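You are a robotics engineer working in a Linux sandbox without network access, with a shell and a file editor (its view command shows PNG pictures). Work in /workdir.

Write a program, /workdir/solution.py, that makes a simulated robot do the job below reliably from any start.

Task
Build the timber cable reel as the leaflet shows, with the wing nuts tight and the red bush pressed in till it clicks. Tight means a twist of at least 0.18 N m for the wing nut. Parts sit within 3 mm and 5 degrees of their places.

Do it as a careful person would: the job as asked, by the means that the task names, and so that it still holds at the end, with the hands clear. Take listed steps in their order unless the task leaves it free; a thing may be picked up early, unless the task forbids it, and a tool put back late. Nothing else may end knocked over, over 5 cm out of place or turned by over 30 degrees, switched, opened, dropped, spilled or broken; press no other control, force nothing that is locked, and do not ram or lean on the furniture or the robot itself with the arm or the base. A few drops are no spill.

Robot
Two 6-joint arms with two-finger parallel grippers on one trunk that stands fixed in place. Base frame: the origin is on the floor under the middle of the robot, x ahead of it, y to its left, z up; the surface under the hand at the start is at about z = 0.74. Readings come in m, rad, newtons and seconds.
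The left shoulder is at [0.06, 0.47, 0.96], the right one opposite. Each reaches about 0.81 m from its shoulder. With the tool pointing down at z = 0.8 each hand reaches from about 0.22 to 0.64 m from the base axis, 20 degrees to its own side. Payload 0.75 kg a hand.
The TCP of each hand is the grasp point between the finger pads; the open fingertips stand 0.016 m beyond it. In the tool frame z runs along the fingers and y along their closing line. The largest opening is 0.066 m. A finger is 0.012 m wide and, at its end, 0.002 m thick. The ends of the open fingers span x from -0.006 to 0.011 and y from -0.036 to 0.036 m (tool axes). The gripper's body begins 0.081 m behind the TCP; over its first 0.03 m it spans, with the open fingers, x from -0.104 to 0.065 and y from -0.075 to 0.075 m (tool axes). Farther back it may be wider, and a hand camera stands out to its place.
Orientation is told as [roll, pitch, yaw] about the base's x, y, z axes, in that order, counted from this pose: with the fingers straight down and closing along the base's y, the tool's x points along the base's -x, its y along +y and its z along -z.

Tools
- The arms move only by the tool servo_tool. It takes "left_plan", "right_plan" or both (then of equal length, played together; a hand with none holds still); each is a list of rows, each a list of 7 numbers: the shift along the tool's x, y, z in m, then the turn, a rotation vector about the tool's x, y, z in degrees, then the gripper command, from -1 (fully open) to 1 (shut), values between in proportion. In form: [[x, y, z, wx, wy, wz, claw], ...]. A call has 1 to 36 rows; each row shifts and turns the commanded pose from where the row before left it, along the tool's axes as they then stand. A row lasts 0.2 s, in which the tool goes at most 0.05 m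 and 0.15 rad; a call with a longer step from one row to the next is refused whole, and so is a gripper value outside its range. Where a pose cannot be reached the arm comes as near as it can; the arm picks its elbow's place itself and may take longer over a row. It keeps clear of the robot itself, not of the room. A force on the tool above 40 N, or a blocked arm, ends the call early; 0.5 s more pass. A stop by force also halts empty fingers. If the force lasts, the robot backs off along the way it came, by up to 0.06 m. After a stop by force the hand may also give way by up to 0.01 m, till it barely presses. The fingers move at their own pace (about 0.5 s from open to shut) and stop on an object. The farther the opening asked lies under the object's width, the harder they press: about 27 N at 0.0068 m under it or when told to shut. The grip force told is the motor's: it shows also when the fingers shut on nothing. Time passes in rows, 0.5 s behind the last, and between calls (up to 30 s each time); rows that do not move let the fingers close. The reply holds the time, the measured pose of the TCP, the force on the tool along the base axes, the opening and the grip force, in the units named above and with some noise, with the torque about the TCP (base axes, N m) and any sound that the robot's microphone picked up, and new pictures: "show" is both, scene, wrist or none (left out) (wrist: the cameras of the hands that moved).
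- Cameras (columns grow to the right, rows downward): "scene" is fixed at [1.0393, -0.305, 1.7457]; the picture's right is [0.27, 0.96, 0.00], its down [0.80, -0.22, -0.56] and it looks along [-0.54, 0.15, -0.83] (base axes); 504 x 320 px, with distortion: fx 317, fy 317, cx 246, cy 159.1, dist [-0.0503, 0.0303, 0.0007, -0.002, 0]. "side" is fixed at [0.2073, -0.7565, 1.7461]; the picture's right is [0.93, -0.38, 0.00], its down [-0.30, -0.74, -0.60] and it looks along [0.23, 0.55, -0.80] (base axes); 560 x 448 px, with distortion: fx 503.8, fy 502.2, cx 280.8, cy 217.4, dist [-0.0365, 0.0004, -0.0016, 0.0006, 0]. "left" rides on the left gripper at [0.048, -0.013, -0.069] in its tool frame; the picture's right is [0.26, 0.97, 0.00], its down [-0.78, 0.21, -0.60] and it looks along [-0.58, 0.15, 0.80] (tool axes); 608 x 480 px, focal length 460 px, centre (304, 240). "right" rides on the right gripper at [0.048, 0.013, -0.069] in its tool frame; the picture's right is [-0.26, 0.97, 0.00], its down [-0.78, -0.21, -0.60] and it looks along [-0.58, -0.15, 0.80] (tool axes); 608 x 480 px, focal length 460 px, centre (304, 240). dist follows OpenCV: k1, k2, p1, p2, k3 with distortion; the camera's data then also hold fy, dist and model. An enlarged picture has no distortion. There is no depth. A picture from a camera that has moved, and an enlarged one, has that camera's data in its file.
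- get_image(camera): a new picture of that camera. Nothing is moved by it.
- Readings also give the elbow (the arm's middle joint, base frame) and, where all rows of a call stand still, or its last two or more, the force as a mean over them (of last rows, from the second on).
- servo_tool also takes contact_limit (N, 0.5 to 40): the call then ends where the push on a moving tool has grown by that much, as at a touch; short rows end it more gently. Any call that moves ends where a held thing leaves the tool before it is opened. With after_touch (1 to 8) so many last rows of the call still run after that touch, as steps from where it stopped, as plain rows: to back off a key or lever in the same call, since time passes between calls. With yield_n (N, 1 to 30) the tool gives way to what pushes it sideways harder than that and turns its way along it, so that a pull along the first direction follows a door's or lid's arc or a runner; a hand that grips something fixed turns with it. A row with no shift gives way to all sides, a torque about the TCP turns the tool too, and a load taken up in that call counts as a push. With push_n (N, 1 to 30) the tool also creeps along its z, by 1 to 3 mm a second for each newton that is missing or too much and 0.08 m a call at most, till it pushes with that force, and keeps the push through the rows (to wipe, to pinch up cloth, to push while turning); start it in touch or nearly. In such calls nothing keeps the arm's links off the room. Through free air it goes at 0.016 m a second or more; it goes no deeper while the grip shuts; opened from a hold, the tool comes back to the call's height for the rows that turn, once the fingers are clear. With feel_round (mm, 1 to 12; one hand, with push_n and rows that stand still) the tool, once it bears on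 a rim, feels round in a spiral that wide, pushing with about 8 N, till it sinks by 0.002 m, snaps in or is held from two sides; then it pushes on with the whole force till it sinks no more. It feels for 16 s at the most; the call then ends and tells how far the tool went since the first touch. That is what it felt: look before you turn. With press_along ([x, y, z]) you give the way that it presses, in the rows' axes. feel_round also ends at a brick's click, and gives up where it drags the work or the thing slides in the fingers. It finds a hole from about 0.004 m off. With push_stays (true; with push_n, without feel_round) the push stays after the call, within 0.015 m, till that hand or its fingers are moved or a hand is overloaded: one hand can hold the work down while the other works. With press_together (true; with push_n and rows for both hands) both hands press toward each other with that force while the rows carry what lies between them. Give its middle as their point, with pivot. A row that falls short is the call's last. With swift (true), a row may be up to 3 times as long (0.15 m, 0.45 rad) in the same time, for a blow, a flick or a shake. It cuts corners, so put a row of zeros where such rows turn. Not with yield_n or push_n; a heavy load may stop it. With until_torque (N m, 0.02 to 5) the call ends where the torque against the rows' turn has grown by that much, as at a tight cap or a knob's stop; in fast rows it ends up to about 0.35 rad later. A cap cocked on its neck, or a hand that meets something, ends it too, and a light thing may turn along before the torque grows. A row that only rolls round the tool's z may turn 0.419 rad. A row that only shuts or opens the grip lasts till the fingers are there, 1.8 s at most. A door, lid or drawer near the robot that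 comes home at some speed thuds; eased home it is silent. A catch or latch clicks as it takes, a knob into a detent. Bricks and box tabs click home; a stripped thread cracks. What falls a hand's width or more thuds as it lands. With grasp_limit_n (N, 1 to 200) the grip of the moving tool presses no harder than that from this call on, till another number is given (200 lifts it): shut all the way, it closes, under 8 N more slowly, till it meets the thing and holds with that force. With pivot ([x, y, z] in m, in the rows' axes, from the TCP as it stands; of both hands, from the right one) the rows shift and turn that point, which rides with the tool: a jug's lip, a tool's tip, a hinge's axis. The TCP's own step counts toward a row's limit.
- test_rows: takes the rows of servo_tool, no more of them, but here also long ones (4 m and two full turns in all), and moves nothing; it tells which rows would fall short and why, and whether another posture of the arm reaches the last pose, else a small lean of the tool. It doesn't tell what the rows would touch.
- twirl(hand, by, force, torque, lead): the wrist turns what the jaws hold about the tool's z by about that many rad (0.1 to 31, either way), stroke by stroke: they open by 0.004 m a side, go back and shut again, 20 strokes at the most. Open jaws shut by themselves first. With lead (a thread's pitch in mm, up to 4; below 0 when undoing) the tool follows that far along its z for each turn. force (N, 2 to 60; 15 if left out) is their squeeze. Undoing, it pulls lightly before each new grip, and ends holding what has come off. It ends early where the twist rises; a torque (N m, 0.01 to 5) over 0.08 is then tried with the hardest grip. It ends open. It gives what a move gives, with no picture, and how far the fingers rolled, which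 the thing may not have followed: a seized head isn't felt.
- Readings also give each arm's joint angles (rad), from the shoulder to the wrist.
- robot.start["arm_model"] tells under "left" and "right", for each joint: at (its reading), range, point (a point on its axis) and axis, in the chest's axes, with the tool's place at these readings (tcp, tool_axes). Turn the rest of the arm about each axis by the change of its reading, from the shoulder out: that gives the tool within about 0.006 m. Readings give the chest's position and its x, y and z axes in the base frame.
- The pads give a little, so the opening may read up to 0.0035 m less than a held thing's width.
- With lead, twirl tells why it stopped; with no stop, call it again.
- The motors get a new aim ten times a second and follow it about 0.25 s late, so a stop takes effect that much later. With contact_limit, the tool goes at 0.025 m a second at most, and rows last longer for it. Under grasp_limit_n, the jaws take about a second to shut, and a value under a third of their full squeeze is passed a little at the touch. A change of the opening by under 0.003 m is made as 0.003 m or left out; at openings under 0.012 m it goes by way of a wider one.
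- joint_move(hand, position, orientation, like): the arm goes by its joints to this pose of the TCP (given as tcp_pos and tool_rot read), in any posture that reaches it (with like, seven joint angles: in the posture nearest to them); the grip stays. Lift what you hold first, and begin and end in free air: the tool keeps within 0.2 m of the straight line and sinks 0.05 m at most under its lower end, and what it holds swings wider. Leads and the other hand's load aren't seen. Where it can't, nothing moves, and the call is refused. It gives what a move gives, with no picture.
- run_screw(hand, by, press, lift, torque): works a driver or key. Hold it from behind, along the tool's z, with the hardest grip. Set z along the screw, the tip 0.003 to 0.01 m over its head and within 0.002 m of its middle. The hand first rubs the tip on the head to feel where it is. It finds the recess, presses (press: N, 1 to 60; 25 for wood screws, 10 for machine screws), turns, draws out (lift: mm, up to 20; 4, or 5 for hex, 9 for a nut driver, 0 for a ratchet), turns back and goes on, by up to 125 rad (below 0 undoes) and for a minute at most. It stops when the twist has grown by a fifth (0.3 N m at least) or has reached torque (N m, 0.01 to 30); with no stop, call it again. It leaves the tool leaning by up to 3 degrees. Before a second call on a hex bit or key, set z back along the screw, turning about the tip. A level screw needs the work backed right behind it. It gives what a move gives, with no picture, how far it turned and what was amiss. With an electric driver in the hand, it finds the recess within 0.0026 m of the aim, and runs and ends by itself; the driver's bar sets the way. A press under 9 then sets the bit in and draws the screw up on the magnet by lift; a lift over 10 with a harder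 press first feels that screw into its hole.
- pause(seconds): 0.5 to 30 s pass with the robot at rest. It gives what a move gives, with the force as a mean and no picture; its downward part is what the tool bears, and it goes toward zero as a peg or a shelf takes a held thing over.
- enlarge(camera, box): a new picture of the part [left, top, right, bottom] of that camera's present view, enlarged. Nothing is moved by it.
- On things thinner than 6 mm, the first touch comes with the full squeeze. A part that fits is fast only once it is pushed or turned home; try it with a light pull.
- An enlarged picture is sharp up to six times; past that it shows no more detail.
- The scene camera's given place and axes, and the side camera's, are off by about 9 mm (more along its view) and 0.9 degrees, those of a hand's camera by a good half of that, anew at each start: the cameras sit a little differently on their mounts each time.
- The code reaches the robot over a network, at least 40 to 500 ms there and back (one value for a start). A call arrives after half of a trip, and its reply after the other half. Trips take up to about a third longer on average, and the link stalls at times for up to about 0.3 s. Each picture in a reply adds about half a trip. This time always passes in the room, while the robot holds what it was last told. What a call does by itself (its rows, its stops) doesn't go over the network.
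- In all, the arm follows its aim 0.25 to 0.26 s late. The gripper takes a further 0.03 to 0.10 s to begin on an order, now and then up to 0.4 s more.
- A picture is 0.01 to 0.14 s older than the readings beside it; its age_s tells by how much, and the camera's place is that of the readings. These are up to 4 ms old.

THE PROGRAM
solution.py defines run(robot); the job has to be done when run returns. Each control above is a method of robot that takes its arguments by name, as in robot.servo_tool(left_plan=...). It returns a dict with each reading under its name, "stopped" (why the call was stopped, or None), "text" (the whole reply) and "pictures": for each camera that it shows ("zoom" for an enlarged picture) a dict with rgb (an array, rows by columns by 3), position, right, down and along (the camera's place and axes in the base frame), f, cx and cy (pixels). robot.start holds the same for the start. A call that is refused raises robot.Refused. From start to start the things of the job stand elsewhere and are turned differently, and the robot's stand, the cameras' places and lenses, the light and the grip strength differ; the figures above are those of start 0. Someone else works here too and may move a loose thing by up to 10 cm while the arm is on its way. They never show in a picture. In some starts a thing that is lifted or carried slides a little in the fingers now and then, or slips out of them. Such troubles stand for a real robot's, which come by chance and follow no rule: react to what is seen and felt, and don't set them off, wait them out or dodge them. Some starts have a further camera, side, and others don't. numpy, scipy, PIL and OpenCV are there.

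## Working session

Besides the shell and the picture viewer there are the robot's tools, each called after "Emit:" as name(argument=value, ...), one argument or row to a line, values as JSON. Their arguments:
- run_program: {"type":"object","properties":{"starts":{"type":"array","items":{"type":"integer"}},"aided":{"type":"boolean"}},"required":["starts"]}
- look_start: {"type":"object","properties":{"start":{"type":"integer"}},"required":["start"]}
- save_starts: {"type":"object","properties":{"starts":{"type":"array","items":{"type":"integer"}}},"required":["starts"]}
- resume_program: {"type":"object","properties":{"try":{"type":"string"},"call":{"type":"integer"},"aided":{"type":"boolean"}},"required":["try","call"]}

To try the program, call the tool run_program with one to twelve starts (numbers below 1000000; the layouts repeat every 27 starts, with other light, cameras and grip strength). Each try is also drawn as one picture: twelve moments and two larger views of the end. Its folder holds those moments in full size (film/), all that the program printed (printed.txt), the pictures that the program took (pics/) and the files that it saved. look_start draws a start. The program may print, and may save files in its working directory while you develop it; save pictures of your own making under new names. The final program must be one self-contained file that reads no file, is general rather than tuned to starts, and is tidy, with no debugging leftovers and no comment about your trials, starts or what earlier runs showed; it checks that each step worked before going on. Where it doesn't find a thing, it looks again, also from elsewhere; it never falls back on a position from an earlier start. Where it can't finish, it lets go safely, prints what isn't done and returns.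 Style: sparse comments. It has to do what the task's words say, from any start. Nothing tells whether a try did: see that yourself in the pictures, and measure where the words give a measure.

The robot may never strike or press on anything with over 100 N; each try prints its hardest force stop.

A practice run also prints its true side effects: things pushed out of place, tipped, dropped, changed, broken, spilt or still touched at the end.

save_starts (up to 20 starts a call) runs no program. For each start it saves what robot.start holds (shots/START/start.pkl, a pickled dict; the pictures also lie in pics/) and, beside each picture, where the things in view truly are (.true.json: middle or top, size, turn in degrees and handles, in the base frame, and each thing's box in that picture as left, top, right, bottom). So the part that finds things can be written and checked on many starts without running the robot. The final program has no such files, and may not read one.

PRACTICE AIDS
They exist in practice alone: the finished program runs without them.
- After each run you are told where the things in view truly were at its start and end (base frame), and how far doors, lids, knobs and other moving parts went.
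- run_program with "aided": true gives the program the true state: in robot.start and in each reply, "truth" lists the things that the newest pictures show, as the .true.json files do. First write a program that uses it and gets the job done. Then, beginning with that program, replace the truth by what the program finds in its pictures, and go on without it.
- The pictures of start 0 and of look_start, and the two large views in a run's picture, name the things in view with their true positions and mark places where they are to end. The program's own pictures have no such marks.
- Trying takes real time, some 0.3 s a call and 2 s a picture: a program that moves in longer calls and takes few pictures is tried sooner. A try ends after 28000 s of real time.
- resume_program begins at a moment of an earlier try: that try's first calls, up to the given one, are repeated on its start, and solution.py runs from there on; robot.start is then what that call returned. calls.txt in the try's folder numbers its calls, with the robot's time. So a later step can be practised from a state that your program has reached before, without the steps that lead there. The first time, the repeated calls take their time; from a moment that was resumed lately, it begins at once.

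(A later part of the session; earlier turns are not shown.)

```bash
cd /workdir; cat src/c_vision.py src/d_parts.py
```

```text
# ---------------------------------------------------------------- seeing

class Shape:
    """A part as edge samples, round sides and convex solids, in its own frame."""

    def __init__(self, step):
        self.step, self.points, self.along = step, np.zeros((0, 3)), np.zeros((0, 3))
        self.facing, self.rounds, self.solids, self.hulls = np.zeros((0, 3)), [], [], []

    def add(self, points, along, facing=None):
        """With facing (outward, upward), the samples show only from that side."""
        self.points, self.along = np.vstack([self.points, points]), np.vstack([self.along, along])
        self.facing = np.vstack([self.facing, facing[0] * np.cross(along, Z) + facing[1] * Z if facing else 0 * along])
        return self

    def line(self, a, b, step=None, facing=None):
        a, b = np.array(a, float), np.array(b, float)
        n = int(norm(b - a) / (step or self.step)) + 1
        return self.add(a + (b - a) * ((np.arange(n) + 0.5) / n)[:, None], np.tile(unit(b - a), (n, 1)), facing)

    def loop(self, corners, step=None, facing=None):
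        for a, b in zip(corners, np.roll(corners, -1, 0)):
            self.line(a, b, step, facing)
        return self

    def ring(self, r, z, centre=(0, 0, 0), step=None, facing=None):
        points = polygon(r, z, max(10, int(2 * np.pi * r / (step or self.step))))
        return self.add(points + centre, unit(np.cross(Z, points)), facing)

    def solid(self, corners):
        planes = np.unique(np.round(ConvexHull(corners).equations, 7), axis=0)
        middle = np.mean(corners, axis=0)
        self.solids.append((planes, middle, np.linalg.norm(corners - middle, axis=1).max()))
        return self.bulk(corners)

    def bulk(self, corners):
        """A convex piece that is in the hand's way but hides no edges."""
        self.hulls.append(np.asarray(corners))
        return self

    def drum(self, r, low, high, centre=(0, 0, 0), sides=True):
        if sides:
            self.rounds.append((r, low, high, np.array(centre, float)))
        return self.solid(cylinder(r, low, high) + centre)

    def edges(self, eye):
        """The samples that the part itself does not hide from eye."""
        front = ((eye - self.points) * self.facing).sum(1) >= 0
        points, along = [self.points[front]], [self.along[front]]
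        for r, low, high, centre in self.rounds:
            span = norm((eye - centre)[:2])
            if span > 1.2 * r:
                n = int((high - low) / self.step) + 2
                heights = np.outer(low + (high - low) * (np.arange(n) + 0.5) / n, Z)
                for side in (-1, 1):
                    points.append(centre + r * heading(bearing(eye - centre) + side * np.arccos(r / span)) + heights)
                    along.append(np.tile(Z, (n, 1)))
        points, along = np.vstack(points), np.vstack(along)
        seen = ~self.hides(eye, points, -0.15 * MM)
        return points[seen], along[seen]

    def hides(self, eye, points, margin):
        hidden, rays = np.zeros(len(points), bool), points - eye
        directions = unit(rays)
        for planes, middle, radius in self.solids:
            near = np.flatnonzero((directions @ (middle - eye)) ** 2 > norm(middle - eye) ** 2 - (radius + 0.003) ** 2)
            if len(near):
                slope = rays[near] @ planes[:, :3].T + 1e-12
                t = (margin - planes[:, 3] - planes[:, :3] @ eye) / slope
                enter, leave = np.where(slope < 0, t, 0).max(1), np.where(slope > 0, t, 1).min(1)
                hidden[near] |= enter < np.minimum(leave, 1)
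        return hidden


def polygon(r, z, n, phase=0.0):
    a = phase + np.arange(n) * 2 * np.pi / n
    return np.stack([r * np.cos(a), r * np.sin(a), np.full(n, z)], 1)


def cylinder(r, low, high):
    return np.vstack([polygon(r, z, 24 if r < 0.05 else 48) for z in (low, high)])


def box(xs, ys, zs):
    return np.array([(x, y, z) for x in xs for y in ys for z in zs]) * MM


def sample(image, uv):
    flat_uv = np.asarray(uv, np.float32).reshape(-1, 2)
    n = len(flat_uv)
    grid = np.vstack([flat_uv, np.zeros((1024 - n % 1024, 2), np.float32)]).reshape(-1, 1024, 2)
    values = cv2.remap(image, grid, None, cv2.INTER_LINEAR, borderMode=cv2.BORDER_REPLICATE)
    return values.reshape((-1,) + image.shape[2:])[:n].reshape(np.shape(uv)[:-1] + image.shape[2:])


def blur(image, sigma):
    return cv2.GaussianBlur(image.astype(np.float32), (0, 0), sigma)


class View:
    """A picture with the pose of its camera."""

    def __init__(self, picture, arm=None):
        self.rgb, self.f, self.arm, self.wide = picture['rgb'], picture['f'], arm, False
        self.centre = np.array([picture['cx'], picture['cy']]) - 0.5
        self.size = np.array(self.rgb.shape[1::-1])
        self.open = np.zeros(self.rgb.shape[:2], np.float32)
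        self.open[3:-3, 3:-3] = 1
        self.grains, self.hues, self.inside = {}, {}, self.open.copy()
        if arm is None:
            self.camera = camera_pose(picture)
            K = np.array([[self.f, 0, self.centre[0]], [0, self.f, self.centre[1]], [0, 0, 1]])
            lens = K.copy()
            lens[1, 1] = picture.get('fy', self.f)
            self.rgb = cv2.undistort(self.rgb, lens, np.array(picture.get('dist', np.zeros(5))), None, K)
        else:
            self.q, self.load, self.width = arm.q, arm.load, arm.width
            self.refresh()
        self.soft = blur(np.sqrt(self.rgb.astype(np.float32)), 0.7)

    def refresh(self):
        """Places the camera by the arm's newest calibration, and masks the fingers."""
        self.tool = self.arm.true(self.q, self.load)
        self.camera = self.tool @ self.arm.mount()
        mask = np.zeros(self.rgb.shape[:2], np.uint8)
        for corners in fingers(FINGER_SHADE, self.width):
            cv2.fillConvexPoly(mask, cv2.convexHull(self.project(put(self.tool, corners)).astype(np.int32)), 1)
        self.open = self.inside * (1 - cv2.dilate(mask, np.ones((self.arm.doubt,) * 2, np.uint8)))

    @property
    def eye(self):
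        return at(self.camera)

    def project(self, points):
        p = (points - self.eye) @ self.camera[:3, :3]
        return p[..., :2] / np.maximum(p[..., 2:], 0.004) * self.f + self.centre

    def ray(self, uv):
        d = (np.asarray(uv, float) - self.centre) / self.f
        return np.concatenate([d, np.ones(d.shape[:-1] + (1,))], -1) @ self.camera[:3, :3].T

    def on_level(self, uv, z):
        d = self.ray(uv)
        return self.eye + d * ((z - self.eye[2]) / np.minimum(d[..., 2:], -1e-3))

    def shows(self, points, others=()):
        points = np.asarray(points, float)
        seen = sample(self.open, np.clip(self.project(points), -5, 2000)) > 0.5
        for shape, T in others:
            seen &= ~shape.hides(put(inv(T), self.eye), put(inv(T), points.reshape(-1, 3)), 0.7 * MM).reshape(seen.shape)
        return seen

    def edges(self, shape, T, others=()):
        """The part's edge samples that this picture should show."""
        points, along = shape.edges(put(inv(T), self.eye))
        seen = self.shows(put(T, points), others)
        return points[seen], along[seen]

    def across(self, points, along):
        uv = self.project(points)
        t = unit(self.project(points + along * 1e-4) - uv)
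        return uv, np.stack([t[..., 1], -t[..., 0]], -1)

    def search(self, uv, normals, reach):
        """Offset and strength of the best edge along each normal."""
        step = 0.5 if reach < 8 else 1.0
        offsets = np.arange(-reach - 2 * step, reach + 2.01 * step, step)
        spots = uv[:, None] + offsets[:, None] * normals[:, None]
        side = 1.2 * np.stack([-normals[:, 1], normals[:, 0]], 1)[:, None]
        profile = sample(self.soft, np.stack([spots - side, spots, spots + side])).mean(0)
        g = np.linalg.norm(profile[:, 2:] - profile[:, :-2], axis=2) / (2 * step)
        offsets = offsets[2:-2]
        peaks = (g[:, 1:-1] >= g[:, 2:]) & (g[:, 1:-1] > g[:, :-2])
        score = peaks * np.minimum(g[:, 1:-1], 1.2) * np.exp(-0.5 * (offsets / (0.8 * reach)) ** 2)
        best, rows = score.argmax(1), np.arange(len(uv))
        a, b, c = g[rows, best], g[rows, best + 1], g[rows, best + 2]
        fine = np.clip(0.5 * (a - c) / np.minimum(a - 2 * b + c, -1e-6), -1, 1)
        return offsets[best] + fine * step, b * (score.max(1) > 0)

    def grain(self, sigma):
        """Edge directions with their angle doubled, strong and faint edges weighing nearly alike."""
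        if sigma not in self.grains:
            soft = blur(self.soft, 0.7)
            gx, gy = (cv2.Sobel(soft, cv2.CV_32F, *d, scale=0.125) for d in ((1, 0), (0, 1)))
            field = np.stack([(gx * gx - gy * gy).sum(2), 2 * (gx * gy).sum(2)], -1)
            field *= (self.open / (np.linalg.norm(field, axis=2) + 0.025))[..., None]
            self.grains[sigma] = blur(field, sigma) * max(1.0, sigma / 1.5) ** 0.5
        return self.grains[sigma]

    def scan(self, shape, T, shifts, sigma, others=(), most=150):
        """Summed agreement of the part's edges with the picture at each shift, and their number."""
        points, along = shape.edges(put(inv(T), self.eye))
        points, along = put(T, points), along @ T[:3, :3].T
        keep = np.ones(len(points), bool)
        for other, U in others:
            keep &= ~other.hides(put(inv(U), self.eye), put(inv(U), points), 0.0)
        stride = keep.sum() // most + 1
        points, along = points[keep][::stride], along[keep][::stride]
        if not len(points):
            return np.zeros(len(shifts)), np.zeros(len(shifts))
        n = self.across(points, along)[1]
        wanted = np.stack([n[:, 0] ** 2 - n[:, 1] ** 2, 2 * n[:, 0] * n[:, 1]], 1)
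        uv = np.clip(self.project(points + shifts[:, None]), -5, 2000)
        seen = sample(self.open, uv)
        return ((sample(self.grain(sigma), uv) * wanted).sum(2) * seen).sum(1), seen.sum(1) + 0.15 * len(points)

    def hue(self, name):
        """Where the picture has the colour of wood, or is red or blue."""
        if not self.hues:
            r, g, b = np.moveaxis(blur(self.rgb, 1.0), 2, 0)
            total = r + g + b + 30
            self.hues = {'wood': ((r - b) / total > np.where(r > 215, 0.085, 0.12)) & (g > 0.56 * r) & (g > 1.15 * b),
                         'red': ((r - g) / total > 0.24) & (g - b < 0.25 * (r - g)),
                         'blue': ((b - r) / total > 0.17) & ((b - g) / total > 0.11)}
        return self.hues[name] * self.open


class Fit:
    """A part's pose found from its edges: T, how many samples were in view and the share that agree."""

    def __init__(self, views, shape, T, spread, reaches=(6, 3, 2), others=(), axes=None, prior=None, pivot=(0, 0, 0)):
        prior = T if prior is None else prior
        about = np.block([[np.eye(3), -skew(prior[:3, :3] @ pivot)], [np.zeros((3, 3)), np.eye(3)]])
        weigh = np.diag(1 / np.array(spread)) @ np.kron(np.eye(2), np.eye(3) if axes is None else axes.T)
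        middle, weighed = pose(pivot), weigh @ about
        self.seen, self.share, self.information = 0, 0.0, np.zeros((6, 6))
        for reach in reaches:
            pairs = []
            for view in views:
                points, along = view.edges(shape, T, others)
                if len(points):
                    uv, normals = view.across(put(T, points), along @ T[:3, :3].T)
                    offset, strength = view.search(uv, normals, reach)
                    trust = strength ** 4 / (strength ** 4 + 0.2 ** 4)
                    pairs.append((view, points, uv + offset[:, None] * normals, normals, trust))
            if not pairs:
                break
            trust = np.concatenate([pair[4] for pair in pairs])
            for scale in (reach / 2, reach / 4, max(reach / 6, 0.45)):
                J, miss = (np.concatenate(part) for part in zip(*[self.linearise(T, *pair[:4]) for pair in pairs]))
                weights = trust / (1 + (miss / scale) ** 2) ** 2 / max(scale, 0.7) ** 2
                self.information = J.T @ (J * weights[:, None])
                pull = J.T @ (weights * miss) + weighed.T @ weigh @ gap(prior @ middle, T @ middle)
                T = nudge(T, np.linalg.solve(self.information + weighed.T @ weighed, pull))
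            self.seen = len(miss)
            self.share = float(np.mean(trust * (np.abs(miss) < 1.0)))
        self.T = T

    @staticmethod
    def linearise(T, view, points, found, normals):
        points = put(T, points)
        p = (points - view.eye) @ view.camera[:3, :3]
        xy = p[:, :2] / p[:, 2:]
        g = np.c_[normals, -(normals * xy).sum(1)] * (view.f / p[:, 2:]) @ view.camera[:3, :3].T
        return np.c_[g, np.cross(points - at(T), g)], ((found - xy * view.f - view.centre) * normals).sum(1)


def ranged(T, prior, point, eye, spread, axes=np.eye(3)):
    """T slid along the line of sight toward the prior, since size tells the range only roughly."""
    sight, off = unit(put(T, point) - eye), put(T, point) - put(prior, point)
    a, b = sight @ axes / spread, off @ axes / spread
    return moved(T, sight * np.clip(-(a @ b) / (a @ a + (2.2 * MM) ** -2), -4 * MM, 4 * MM))


def square(reach, step):
    side = np.arange(-round(reach / step), round(reach / step) + 1) * step
    return np.stack(np.broadcast_arrays(side[:, None], side, 0.0), -1).reshape(-1, 3)


def best_pose(views, shape, poses, shifts, sigma, others=()):
    """The score and pose, of all poses under all shifts, whose edges agree best with the pictures."""
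    best = -1.0, poses[0]
    for T in poses:
        total, count = np.sum([view.scan(shape, T, shifts, sigma, others) for view in views], axis=0)
        score = total / np.maximum(count, 1)
        if score.max() > best[0]:
            best = float(score.max()), moved(T, shifts[score.argmax()])
    return best


# ---------------------------------------------------------------- the hand

KNUCKLE = np.array([(-32, 0, -45), (-32, 11, -45), (21, 3, -45), (21, 28, -45)]) * MM
FINGER = np.vstack([box((-0.85, 8.7), (0, 1.65), (15.7,)), KNUCKLE])
FINGER_SHADE = np.vstack([FINGER, KNUCKLE - Z * 17 * MM])


def fingers(points, width):
    return [(points + Y * width / 2) * (1, side, 1) for side in (-1, 1)]


def skin(corners, step):
    """Points on the faces of a convex body."""
    found = []
    for a, b, c in corners[ConvexHull(corners).simplices]:
        n = int(max(norm(b - a), norm(c - a), norm(c - b)) / step * 1.5) + 1
        found += [a + (b - a) * i / n + (c - a) * j / n for i in range(n + 1) for j in range(n + 1 - i)]
    found = np.vstack([corners, found])
    return found[np.union1d(np.arange(len(corners)), np.unique(np.round(found / step), axis=0, return_index=True)[1])]


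FINGER_SKIN = skin(FINGER, 4 * MM)
PALM_SKIN = np.vstack([skin(piece, 12 * MM) for piece in (
    box((-27, 17), (-75, 75), (-75, -105)), box((38, 64), (-36, 36), (-68, -100)),
    box((-112, -30), (-30, 30), (-96, -145)), cylinder(42 * MM, -0.24, -0.1))])
KNUCKLE_SKIN = skin(box((-28, 21), (0, 24), (-45, -75)), 10 * MM)


class Grasp:
    """The tool's pose on a part, with the pads on contact and the fingertips bite beyond it."""

    def __init__(self, contact, closing, pointing, width, bite, room=6 * MM, cost=0.0, aside=0.0):
        R = np.stack([np.cross(closing, pointing), closing, pointing], 1)
        self.T = pose(contact - R @ (PAD + aside, 0, TIP - bite), R)
        self.contact, self.width, self.cost = np.asarray(contact, float), width, cost
        self.opening = min(width + 2 * room, OPENING)
        self.tilt = float(np.arccos(np.clip(-pointing[2], -1, 1)))


def fan(closings, tilts):
    """Closing and pointing directions, leaning from straight down about the closing line."""
    return [(n, rot(n * tilt * DEG) @ -Z, tilt * DEG) for n in closings for tilt in tilts]


AROUND = [heading(a) for a in np.arange(0, 360, 30) * DEG]


# ---------------------------------------------------------------- the parts (origins at their feet)

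PLY, FLOOR, ROD_TOP = 16 * MM, 7 * MM, 126 * MM
DECK = 114 * MM
RIM_RADIUS = 120.25 * MM
RODS = polygon(56 * MM, 0, 4, np.pi / 4)


class Rest:
    """A way to lie on a flat top, with the outline seen from above at that level."""

    def __init__(self, T, level, outlines, span=0, step=15):
        self.T, self.level, self.yaws = T, level, np.arange(0, span or 1, step) * DEG
        self.extent = float(np.linalg.norm(outlines[0][:, :2], axis=1).max())
        self.outline = Shape(max(1.2 * MM, self.extent / 30))
        for corners in outlines:
            self.outline.loop(corners * (1, 1, 0))


class Kind:
    def __init__(self, name, count, shape, colour, weight, rests, grasps, is_round=False):
        self.name, self.count, self.shape, self.colour, self.weight = name, count, shape, colour, weight
        self.rests, self.grasps, self.is_round = rests, grasps, is_round
        corners = np.vstack(shape.hulls)
        self.middle = (corners.min(0) + corners.max(0)) / 2
        self.radius = float(np.linalg.norm(corners - self.middle, axis=1).max())
        self.skin = np.vstack([skin(hull, max(8 * MM, self.radius / 6)) for hull in shape.hulls])


def annulus(outer, inner):
    return [polygon(outer, 0, 24), polygon(inner, 0, 16)[::-1]]


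def oblong(length, width):
    return [np.array([(1, 1, 0), (-1, 1, 0), (-1, -1, 0), (1, -1, 0)]) * (length, width, 0) / 2]


def octagon(apothem, z):
    return polygon(apothem / np.cos(np.pi / 8), z, 8)


def rod_end(shape, rod, low, top):
    return shape.ring(2.8 * MM, top, rod, 1.2 * MM).drum(3.9 * MM, low, top - 3 * MM, rod).bulk(
        cylinder(4 * MM, low, top) + rod)


def lower_flange():
    shape = Shape(7 * MM).ring(RIM_RADIUS, PLY, step=4 * MM).ring(83.3 * MM, PLY).loop(octagon(61.9 * MM, PLY))
    shape.ring(81.4 * MM, 13.8 * MM, facing=(-1, 0.7)).ring(81.4 * MM, FLOOR, facing=(-1, -0.15))
    shape.loop(octagon(63.8 * MM, 13.8 * MM), facing=(1, 0.7)).loop(octagon(63.8 * MM, FLOOR), facing=(1, -0.15))
    shape.ring(14.5 * MM, PLY, step=4 * MM).ring(10.4 * MM, FLOOR, step=4 * MM, facing=(-1, 0))
    for rod in RODS:
        rod_end(shape, rod, 99 * MM, ROD_TOP).drum(3.9 * MM, PLY, 99 * MM, rod, sides=False)
    return shape.bulk(cylinder(RIM_RADIUS, 0, PLY))


def upper_flange():
    shape = Shape(3 * MM).ring(RIM_RADIUS, PLY, step=5 * MM).ring(RIM_RADIUS, 0.3 * MM, step=8 * MM, facing=(1, -0.1))
    shape.ring(20 * MM, 31.6 * MM).ring(13.25 * MM, 31.6 * MM).ring(20 * MM, PLY, facing=(1, -0.1))
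    arrow = np.array([(-24, 99.8), (8, 99.8), (8, 105), (26, 97), (8, 89), (8, 94.2), (-24, 94.2)])
    for k, rod in enumerate(RODS):
        shape.ring(4.6 * MM, PLY, rod, 1.5 * MM)
        shape.loop(put(flat(0, 0, PLY, k * np.pi / 2), np.c_[arrow, np.zeros(7)] * MM), 6 * MM)
    shape.drum(20 * MM, PLY, 31.6 * MM).drum(RIM_RADIUS, 0, PLY, sides=False)
    grasps = [Grasp(Z * 25 * MM, n, a, 40 * MM, 6.5 * MM - 5 * MM * abs(tilt), 9 * MM)
              for n, a, tilt in fan(AROUND, (0, -15, 15, 30))]
    return Kind('upper flange', 1, shape, 'wood', 3.5, [Rest(np.eye(4), PLY, [polygon(RIM_RADIUS, 0, 48)])], grasps)


def tube():
    length = 114 * MM
    shape = Shape(5 * MM).drum(12.9 * MM, 0, length).ring(12.9 * MM, 0.7 * MM, step=3 * MM, facing=(1, -0.1))
    for z, up in ((length, 1), (0, -1)):
        shape.ring(12.2 * MM, z, step=2 * MM, facing=(0, up)).ring(10.4 * MM, z, step=2 * MM, facing=(0, up))
    rests = [Rest(np.eye(4), length, [polygon(10 * MM, 0, 24)[::-1]]),
             Rest(pose((-length / 2, 0, 13 * MM), rot(Y * np.pi / 2)), 13 * MM, oblong(length, 24 * MM), 180, 5)]
    grasps = [Grasp(Z * (length - 12 * MM), n, a, 26 * MM, 8 * MM, 8 * MM)
              for n, a, _ in fan(AROUND, (0, -15, 15, -30, 30, -45, 45, -60, 60, -75, 75))]
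    return Kind('tube', 1, shape, 'steel', 1.0, rests, grasps, True)


def stave_profile(inset, z):
    a = np.linspace(-1, 1, 9) * np.arcsin((30.4 * MM - 1.2 * inset) / (81.5 * MM - inset))
    back = [heading(b) * (81.5 * MM - inset) - X * 73.05 * MM for b in a]
    face = [np.array([inset - 8.45 * MM, side * (26.05 * MM - 0.67 * inset), 0]) for side in (1, -1)]
    return np.array(back + face) + Z * z


def stave():
    """Its x points out of the reel, through the rounded back."""
    top, shoulder, foot = stave_profile(0.65 * MM, 0.1), stave_profile(0, 98.4 * MM), stave_profile(0, 1.2 * MM)
    shape = Shape(4 * MM).loop(top, 2.5 * MM, (-1, -0.45)).loop(shoulder, 2.5 * MM, (1, 0.45))
    shape.loop(foot, facing=(1, 0)).solid(np.vstack([top, shoulder, stave_profile(0, 0)]))
    for k in (0, 8, 9, 10):
        shape.line(foot[k], shoulder[k])
    rests = [Rest(np.eye(4), 99 * MM, [shoulder], 360, 10)]
    for side, level, width in ((-1, 10.5 * MM, 60 * MM), (1, 16 * MM, 52 * MM)):
        T = pose((-side * 0.05, 0, 8.1 * MM), rot(Y * side * np.pi / 2))
        rests.append(Rest(T, level, oblong(0.1, width), 180, 5))
    grasps = [Grasp(Z * 89 * MM, n, a, 16.2 * MM, 7 * MM) for n, a, _ in fan((X, -X), range(-75, 76, 15))]
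    grasps += [Grasp((2 * MM, 0, 80 * MM), n, a, 59.7 * MM, 3 * MM, cost=1.5)
               for n, a, tilt in fan((Y, -Y), range(-90, 91, 15)) if abs(tilt) > 0.7]
    return Kind('stave', 8, shape, 'wood', 0.4, rests, grasps)


def washer():
    shape = Shape(1.5 * MM).ring(11.7 * MM, 4 * MM).ring(5.15 * MM, 4 * MM).drum(12 * MM, 0, 4 * MM, sides=False)
    shape.ring(12 * MM, 0.3 * MM, step=3 * MM, facing=(1, -0.1))
    grasps = [Grasp(Z * 2 * MM, n, a, 24 * MM, (2 - 1.8 * abs(np.sin(tilt))) / np.cos(tilt) * MM,
                    aside=3 * MM * np.sign(tilt)) for n, a, tilt in fan(AROUND, (0, -15, 15, -30, 30, 40))]
    return Kind('washer', 4, shape, 'steel', 0.1, [Rest(np.eye(4), 4 * MM, annulus(11.7 * MM, 5.15 * MM))], grasps, True)


def wing_nut():
    """Its x runs along the wings."""
    wing = np.array([(7.7, 2.7), (14, 7), (17, 14), (16, 20), (12.4, 21), (5.8, 10)]) * MM
    shape = Shape(1.6 * MM).ring(7.9 * MM, 0.5 * MM).ring(7.9 * MM, 9.5 * MM).drum(7.9 * MM, 0, 10 * MM)
    shape.ring(5.1 * MM, 10 * MM, facing=(0, 1)).ring(5.1 * MM, 0, facing=(0, -1))
    for side in (-1, 1):
        faces = [np.c_[side * wing[:, 0], np.full(6, y), wing[:, 1]] for y in (-1.75 * MM, 1.75 * MM)]
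        shape.solid(np.vstack(faces))
        for face in faces:
            for a, b in zip(face, face[1:]):
                shape.line(a, b)
    half = np.c_[np.vstack([(7.9 * MM, 0), wing]) - (0, 10.5 * MM), np.zeros(7)]
    lying = pose((0, -10.5 * MM, 8 * MM), rot(-X * np.pi / 2))
    rests = [Rest(np.eye(4), 10 * MM, annulus(7.7 * MM, 5.1 * MM), 180),
             Rest(lying, 10 * MM, [np.vstack([half, half[::-1] * (-1, 1, 1)])], 360, 15)]
    grasps = [Grasp(Z * 14.5 * MM, n, a, 34 * MM, bite * MM, 5 * MM, cost) for bite, cost in ((4.5, 0), (1.5, 1))
              for n, a, _ in fan((X, -X), range(-105, 106, 15))]
    return Kind('wing nut', 4, shape, 'steel', 0.1, rests, grasps)


def bush():
    top = 14.5 * MM
    shape = Shape(2.5 * MM).ring(19.2 * MM, top).ring(10 * MM, top, facing=(0, 1)).drum(19.2 * MM, 7.5 * MM, top)
    shape.ring(19.2 * MM, 7.5 * MM, facing=(1, -0.1)).drum(12.8 * MM, 0, 7.5 * MM, sides=False)
    grasps = [Grasp(Z * 11.5 * MM, n, a, 38.4 * MM, 3 * MM, 7 * MM) for n, a, _ in fan(AROUND, (0, -15, 15, -30, 30, 45))]
    return Kind('bush', 1, shape, 'red', 0.1, [Rest(np.eye(4), top, annulus(19.2 * MM, 10 * MM))], grasps, True)


RIM = Shape(5 * MM).ring(RIM_RADIUS, PLY)
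OUTLINE = Shape(5 * MM).ring(RIM_RADIUS, PLY, facing=(-1, 0)).ring(RIM_RADIUS, 0.5 * MM, facing=(1, 0))
LOWER = lower_flange()
KINDS = TUBE, STAVE, UPPER, WASHER, NUT, BUSH = tube(), stave(), upper_flange(), washer(), wing_nut(), bush()
```

```bash
cd /workdir; cat src/e_calib.py src/f_site.py
```

```text
# ---------------------------------------------------------------- calibration

ERROR_SPREAD = np.r_[np.full(6, 0.035), np.full(3, 5 * MM), np.full(3, 0.008), 0.002, 0.004, 0.006, 0.006]
LOOSE = [0.05, 0.05, 0.02, 0.06, 0.06, 0.1]


def in_wood(view):
    """The view with only the wood showing."""
    plain = copy.copy(view)
    plain.soft, plain.grains = np.repeat(3 * blur(view.hue('wood'), 1.5)[..., None], 3, 2), {}
    return plain


def rough_lower(view, T, reach):
    """The lower flange from a guess within reach, by a camera whose pose is not trusted."""
    plain = in_wood(view)
    T = best_pose([plain], OUTLINE, [T], square(reach, 5 * MM), 5)[1]
    T = Fit([plain], OUTLINE, T, [0.05, 0.05, 0.015, 0.04, 0.04, 0.01], (20, 10, 5)).T
    T = Fit([view], RIM, T, LOOSE, (5, 3, 2)).T
    turns = [best_pose([view], LOWER, [T @ flat(0, 0, 0, a)], np.zeros((1, 3)), 3) for a in np.arange(-45, 45, 2) * DEG]
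    U = max(turns, key=lambda turn: turn[0])[1]
    starts = [(U @ flat(0, 0, 0, a), reaches) for a in (0, -0.04, 0.04) for reaches in ((3, 2, 2), (10, 6, 4, 2.5, 2))]
    return max((Fit([view], LOWER, U, LOOSE, reaches) for U, reaches in starts), key=lambda fit: fit.share)


class Calibration:
    """Works out the errors of both arms' readings from their sightings of the lower flange."""

    def __init__(self, arms, flange):
        self.arms, self.flange, self.sightings = arms, flange, {}

    def add(self, view, T):
        if not self.sightings:
            self.flange = flat(T[0, 3], T[1, 3], BENCH, yaw_of(T))
        self.sightings[view] = inv(view.camera) @ T

    def misses(self, arms):
        out = []
        for view, seen in self.sightings.items():
            if view.arm in arms:
                T = view.arm.true(view.q, view.load) @ view.arm.mount() @ seen
                d = gap(T @ flat(0, 0, PLY), self.flange @ flat(0, 0, PLY))
                d[5] = wrap(d[5], np.pi / 4)
                out.append(d / np.array([0.4 * MM, 0.4 * MM, 0.5 * MM, 0.004, 0.004, 0.005]))
        return np.array(out)

    def solve(self, arms):
        def residuals(p):
            for k, arm in enumerate(arms):
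                arm.error = p[3 + 16 * k:19 + 16 * k].copy()
            self.flange = flat(p[0], p[1], BENCH, p[2])
            kept = (p[:3] - start[:3]) / (1e-4 if arms[0] is not self.arms[0] else 1.0)
            return np.concatenate([kept] + [arm.error / ERROR_SPREAD for arm in arms] + [self.misses(arms).ravel()])

        start = np.concatenate([self.flange[:2, 3], [yaw_of(self.flange)]] + [arm.error for arm in arms])
        scale = np.concatenate([np.full(3, 0.01)] + [ERROR_SPREAD] * len(arms))
        residuals(least_squares(residuals, start, x_scale=scale, loss='soft_l1', f_scale=2, ftol=1e-3, max_nfev=12).x)

    def revise(self, views):
        """Fits the flange anew in each picture, beginning where all of them together put it."""
        for view in views:
            view.refresh()
        trials = [[Fit([view], LOWER, self.flange @ flat(0, 0, 0, turn), LOOSE, (5, 3, 2, 2)) for view in views]
                  for turn in (0, np.pi / 4)]
        turned = int(np.argmax([sum(fit.share for fit in fits) for fits in trials]))
        self.flange = self.flange @ flat(0, 0, 0, turned * np.pi / 4)
        for view, fit in zip(views, trials[turned]):
            self.sightings.pop(view, None)
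            if fit.share > 0.68 and fit.seen > 150:
                self.sightings[view] = inv(view.camera) @ fit.T

    def stations(self, arm, count, seed):
        """Postures to see the flange from that together tell most about the arm's errors."""
        rng, found, target = np.random.default_rng(seed), [], at(self.flange) + Z * 0.03
        for _ in range(4000):
            R = rot(np.r_[rng.normal(size=2) * 0.45, 0]) @ downward(rng.uniform(-np.pi, np.pi))
            T = arm.viewpoint(target, R, rng.uniform(0.27, 0.42), 130)
            steep = unit(at(T @ arm.lens) - target)[2] > 0.68 and R[2, 2] < -0.6
            q = arm.solve(T, 0.08) if steep and T[2, 3] > 0.97 and 0.24 < T[0, 3] < 0.56 else None
            if len(found) == 70:
                break
            if q is not None:
                _, axes, points = arm.chain(q)
                found.append((q, np.vstack([np.cross(axes, target - points).T / MM, axes.T / 0.008])))
        known, chosen = np.diag(np.r_[np.full(6, 0.035), 0.03, 0.03, 1e-4, 1e-3, 1e-3, 0.1] ** -2.0), []
        for _ in range(min(count, len(found))):
            gains = [np.c_[J, np.diag([1 / MM] * 3 + [125] * 3)] for _, J in found]
            best = int(np.argmax([np.linalg.slogdet(known + J.T @ J)[1] for J in gains]))
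            known += gains[best].T @ gains[best]
            chosen.append(found.pop(best)[0])
        chosen.sort(key=lambda q: q[5], reverse=bool(arm.q[5] > 0))
        return chosen


# ---------------------------------------------------------------- finding parts

WORK_LOW, WORK_HIGH = np.array([0.14, -0.84]), np.array([0.9, 0.76])


class Part:
    """A loose part and where it was seen."""

    def __init__(self, kind, T, rest, score=1.0):
        self.kind, self.T, self.rest, self.score = kind, T, rest, score
        self.failed, self.hops = [], 0

    @property
    def middle(self):
        return put(self.T, self.kind.middle)

    def seated(self, seen, support):
        """The resting pose on that support which is nearest to a seen pose."""
        R = seen[:3, :3] @ self.rest.T[:3, :3].T
        T = flat(0, 0, support, np.arctan2(R[1, 0] - R[0, 1], R[0, 0] + R[1, 1])) @ self.rest.T
        return moved(T, (put(seen, self.kind.middle) - put(T, self.kind.middle)) * (1, 1, 0))


def from_above(view, image, low, cell, size, z):
    """The image laid on the level z, with rows along x and columns along y."""
    R, t = view.camera[:3, :3].T, np.r_[low, z] - view.eye
    K = np.array([[view.f, 0, view.centre[0]], [0, view.f, view.centre[1]], [0, 0, 1]])
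    H = K @ R @ np.stack([Y * cell, X * cell, t], 1)
    rows, columns = np.ogrid[:size[0], :size[1]]
    ahead = H[2, 0] * columns + H[2, 1] * rows + H[2, 2] > 0.02
    laid = cv2.warpPerspective(image, H, (int(size[1]), int(size[0])), flags=cv2.INTER_LINEAR | cv2.WARP_INVERSE_MAP)
    return laid * (ahead[..., None] if laid.ndim == 3 else ahead)


def outline_matches(view, kind, rest, support, window=None, count=6):
    """Poses at which a top of this outline is brighter than what lies round it."""
    cell, z = np.clip(rest.extent / 16, 1 * MM, 3 * MM), support + rest.level
    reach = 1.25 * (view.eye[2] - z)
    border = view.on_level(np.array([(0, 0), (1, 0), (0, 1), (1, 1)]) * view.size, z)[:, :2]
    low = np.max([WORK_LOW, view.eye[:2] - reach, border.min(0) - kind.radius] + ([window[0]] if window else []), 0)
    high = np.min([WORK_HIGH, view.eye[:2] + reach, border.max(0) + kind.radius] + ([window[1]] if window else []), 0)
    size = ((high - low) / cell).astype(int)
    if size.min() < 20:
        return []
    bright = np.log(view.rgb.max(2).astype(np.float32) + 12)
    laid = blur(from_above(view, blur(bright, max(0.5, 0.4 * cell * view.f / reach)), low, cell, size, z), 0.7)
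    slope = np.stack([cv2.Sobel(laid, cv2.CV_32F, *d, scale=0.125) for d in ((0, 1), (1, 0))], -1)
    shown = cv2.erode(from_above(view, view.open, low, cell, size, z).astype(np.float32), np.ones((3, 3)))
    slope = blur(slope * (shown / (np.linalg.norm(slope, axis=2) + 0.03))[..., None], 0.9)
    half = int(rest.extent / cell) + 2
    scores = []
    for yaw in rest.yaws:
        R = rot(Z * yaw)
        kernel = np.zeros((2 * half + 1, 2 * half + 1, 2), np.float32)
        spots = np.round((rest.outline.points @ R.T)[:, :2] / cell).astype(int) + half
        np.add.at(kernel, tuple(spots.T), (np.cross(Z, rest.outline.along) @ R.T)[:, :2] / len(spots))
        scores.append(sum(cv2.filter2D(slope[..., k], -1, kernel[..., k], borderType=cv2.BORDER_CONSTANT) for k in (0, 1)))
    best = np.max(scores, axis=0)
    peaks = np.argwhere((best > 0.33) & (best == cv2.dilate(best, np.ones((half + 1,) * 2))))
    peaks = sorted(map(tuple, peaks), key=lambda peak: -best[peak])[:count]
    return [(flat(*(low + np.array(peak) * cell), support, rest.yaws[np.argmax([s[peak] for s in scores])]) @ rest.T,
             float(best[peak])) for peak in peaks]


def wooden_discs(view):
    """Middles of the flanges without a blue hub, for a camera whose pose is only roughly known."""
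    cell = 8 * MM
    size = ((WORK_HIGH - WORK_LOW) / cell).astype(int)
    wood, blue, shown = (from_above(view, blur(mask, 1.5), WORK_LOW, cell, size, BENCH + PLY).astype(np.float32)
                         for mask in (view.hue('wood'), view.hue('blue'), view.open))
    radii = np.hypot(*np.ogrid[-20:21, -20:21]) * cell

    def share(mask, zone):
        kernel = (zone / zone.sum()).astype(np.float32)
        return cv2.filter2D(mask, -1, kernel) / np.maximum(cv2.filter2D(shown, -1, kernel), 0.6)

    score = share(wood, radii < 0.112) - share(wood, (radii > 0.13) & (radii < 0.16)) - 10 * share(blue, radii < 0.06)
    peaks = np.argwhere((score > 0.55) & (score == cv2.dilate(score, np.ones((25, 25)))))
    return [(score[tuple(peak)], flat(*(WORK_LOW + peak * cell), BENCH)) for peak in peaks]


def has_colour(view, kind, rest, T):
    """Whether the top of the part, at that pose, has the colour that it should."""
    top = rest.outline.points + np.cross(Z, rest.outline.along) * min(rest.extent / 9, 3 * MM) + Z * rest.level
    points = put(T @ inv(rest.T), top)
    uv = view.project(points[view.shows(points)])
    if len(uv) < 0.5 * len(points):
        return False
    if kind is UPPER:
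        hub = view.project(put(T, polygon(16.5 * MM, 31 * MM, 20)))
        return sample(view.hue('blue'), hub).mean() > 0.3
    wood, red, blue = (sample(view.hue(name), uv).mean() for name in ('wood', 'red', 'blue'))
    return {'wood': wood > 0.6, 'red': red > 0.6, 'steel': wood + red + blue < 0.5}[kind.colour]


def find_parts(views, kind, rests, supports, window=None, others=()):
    """The parts of that kind in the pictures, the surest first."""
    found = []
    for view, rest, support in itertools.product(views, rests, supports):
        for T, match in outline_matches(view, kind, rest, support, window, kind.count + 2):
            if has_colour(view, kind, rest, T):
                fit = Fit([view], kind.shape, T, [4 * MM, 4 * MM, 3 * MM, 0.015, 0.015, 0.1], (5, 3, 2), others)
                part = Part(kind, fit.T, rest, match * fit.share)
                part.T = part.seated(fit.T, support)
                found += [part] * (part.score > 0.3 and fit.seen > 20)
    parts, apart = [], min(kind.radius, 16 * MM) * 1.1
    for part in sorted(found, key=lambda part: -part.score):
        twin = next((other for other in parts if norm((other.middle - part.middle)[:2]) < apart), None)
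        if twin is None:
            parts.append(part)
        elif twin.rest is part.rest and norm(twin.middle - part.middle) < 6 * MM:
            twin.score += 0.15 * part.score
    return sorted(parts, key=lambda part: -part.score)


# ---------------------------------------------------------------- the bench and what stands on it

CELL = 2 * MM
GRID = np.round((WORK_HIGH - WORK_LOW) / CELL).astype(int)
CELLS = np.stack(np.meshgrid(*(WORK_LOW[k] + np.arange(GRID[k]) * CELL for k in (0, 1)), indexing='ij'), -1)
RACK = Shape(1).bulk(box((-93, 93), (-111, 111), (0, 6))).bulk(box((-79, 79), (-96, 96), (0, 20)))
BOARD = Shape(1).bulk(box((-24, 81), (-111, 111), (0, 8)))
for across in (-0.09, -0.03, 0.03, 0.09):
    BOARD.bulk(cylinder(7 * MM, 0, 15.5 * MM) + Y * across).bulk(cylinder(3 * MM, 0, 14.5 * MM) + (0.06, across, 0))


def cell_of(points):
    index = np.round((np.asarray(points)[..., :2] - WORK_LOW) / CELL).astype(int)
    return tuple(np.moveaxis(np.clip(index, 0, GRID - 1), -1, 0))


def grown(image, radius):
    n = 2 * int(round(radius / CELL)) + 1
    return cv2.dilate(image, cv2.getStructuringElement(cv2.MORPH_ELLIPSE, (n, n)))


def depth_in(mask):
    return cv2.distanceTransform(mask.astype(np.uint8), cv2.DIST_L2, 5) * CELL


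def largest(mask):
    count, labels, stats, _ = cv2.connectedComponentsWithStats(mask.astype(np.uint8))
    return labels == 1 + np.argmax(stats[1:, 4]) if count > 1 else mask


def distance_to(point):
    return np.linalg.norm(CELLS - point[:2], axis=2)


def paint(things):
    """The height over the bench of (shape, pose) pairs."""
    heights = np.zeros(GRID, np.float32)
    hulls = [put(T, hull) for shape, T in things for hull in shape.hulls]
    for hull in sorted(hulls, key=lambda hull: hull[:, 2].max()):
        outline = np.round((hull[:, 1::-1] - WORK_LOW[::-1]) / CELL * 16).astype(np.int32)
        cv2.fillConvexPoly(heights, cv2.convexHull(outline), float(hull[:, 2].max() - BENCH), shift=4)
    return heights


class Bench:
    """Where the bench top was seen, and how high the leaflet stands."""

    def __init__(self):
        self.plain, self.white, self.shown = (np.zeros(GRID) for _ in range(3))
        self.tints = {}

    def laid(self, view):
        colours = from_above(view, blur(view.rgb, 1.5), WORK_LOW, CELL, GRID, BENCH)
        near = distance_to(view.eye) < 1.3 * (view.eye[2] - BENCH)
        r, g, b = np.moveaxis(np.log(blur(colours, 1.0) + 4), 2, 0)
        return np.stack([g - r, g - b], -1), g, near & (from_above(view, view.open, WORK_LOW, CELL, GRID, BENCH) > 0.99)

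    def learn_tint(self, views, flange):
        """The bench's colour for one camera, from round the lower flange."""
        ring = np.abs(distance_to(at(flange)) - 0.145) < 0.012
        samples = np.vstack([tint[ring & shown] for tint, _, shown in map(self.laid, views)])
        counts = [(np.abs(samples - tint).max(1) < 0.03).sum() for tint in samples[::50]]
        self.tints[views[0].arm] = samples[::50][np.argmax(counts)]

    def add(self, view):
        tint, light, shown = self.laid(view)
        off = np.abs(tint - self.tints[view.arm]).max(2)
        if (shown & (off < 0.05)).sum() > 1500:
            light = light - np.median(light[shown & (off < 0.05)])
            self.plain += shown & (off < 0.06) & (light > -0.55) & (light < 0.35)
            self.white += shown & (off < 0.3) & (light > 0.3)
            self.shown += shown

    def top(self, footprints):
        """The cells that are bench, given those on which known things stand."""
        known = (self.plain > 0) | (grown(footprints.astype(np.uint8), 10 * MM) > 0)
        return largest(depth_in(depth_in(~known) < 6 * MM) > 10 * MM)

    def leaflet(self, top):
        flanked = (np.cumsum(top, axis=1) > 0) & (np.cumsum(top[:, ::-1], axis=1) > 0)[:, ::-1]
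        paper = largest(depth_in((self.white > 0.3 * self.shown) & ~top & flanked) > 8 * MM)
        behind = np.cumsum(grown(paper.astype(np.uint8), 12 * MM), axis=0) > 0
        return np.minimum(np.cumsum(behind & ~top, axis=0) * CELL * 3.5, 0.34).astype(np.float32) * ~top


class Room:
    """The room that a hand has above a map of heights."""

    def __init__(self, heights):
        self.layers = {margin: grown(heights, margin * MM) + BENCH for margin in (2, 6, 10, 20)}

    def over(self, points, margin):
        return float((points[:, 2] - self.layers[margin][cell_of(points)]).min())

    def cost(self, T, opening):
        """How tight it is for the hand at T; infinite where it would touch."""
        tips, body = hand_at(T, opening)
        if self.over(tips, 2) < -0.4 * MM or self.over(body, 6) < 3 * MM:
            return np.inf
        return (0.8 * (self.over(tips, 6) < -0.4 * MM) + 0.2 * (self.over(tips, 10) < -0.4 * MM)
                + 0.6 * (self.over(body, 10) < 8 * MM) + 0.2 * (self.over(body, 20) < 14 * MM))


def hand_at(T, opening):
    return (put(T, np.vstack(fingers(FINGER_SKIN, opening))),
            put(T, np.vstack([PALM_SKIN] + fingers(KNUCKLE_SKIN, opening))))
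```

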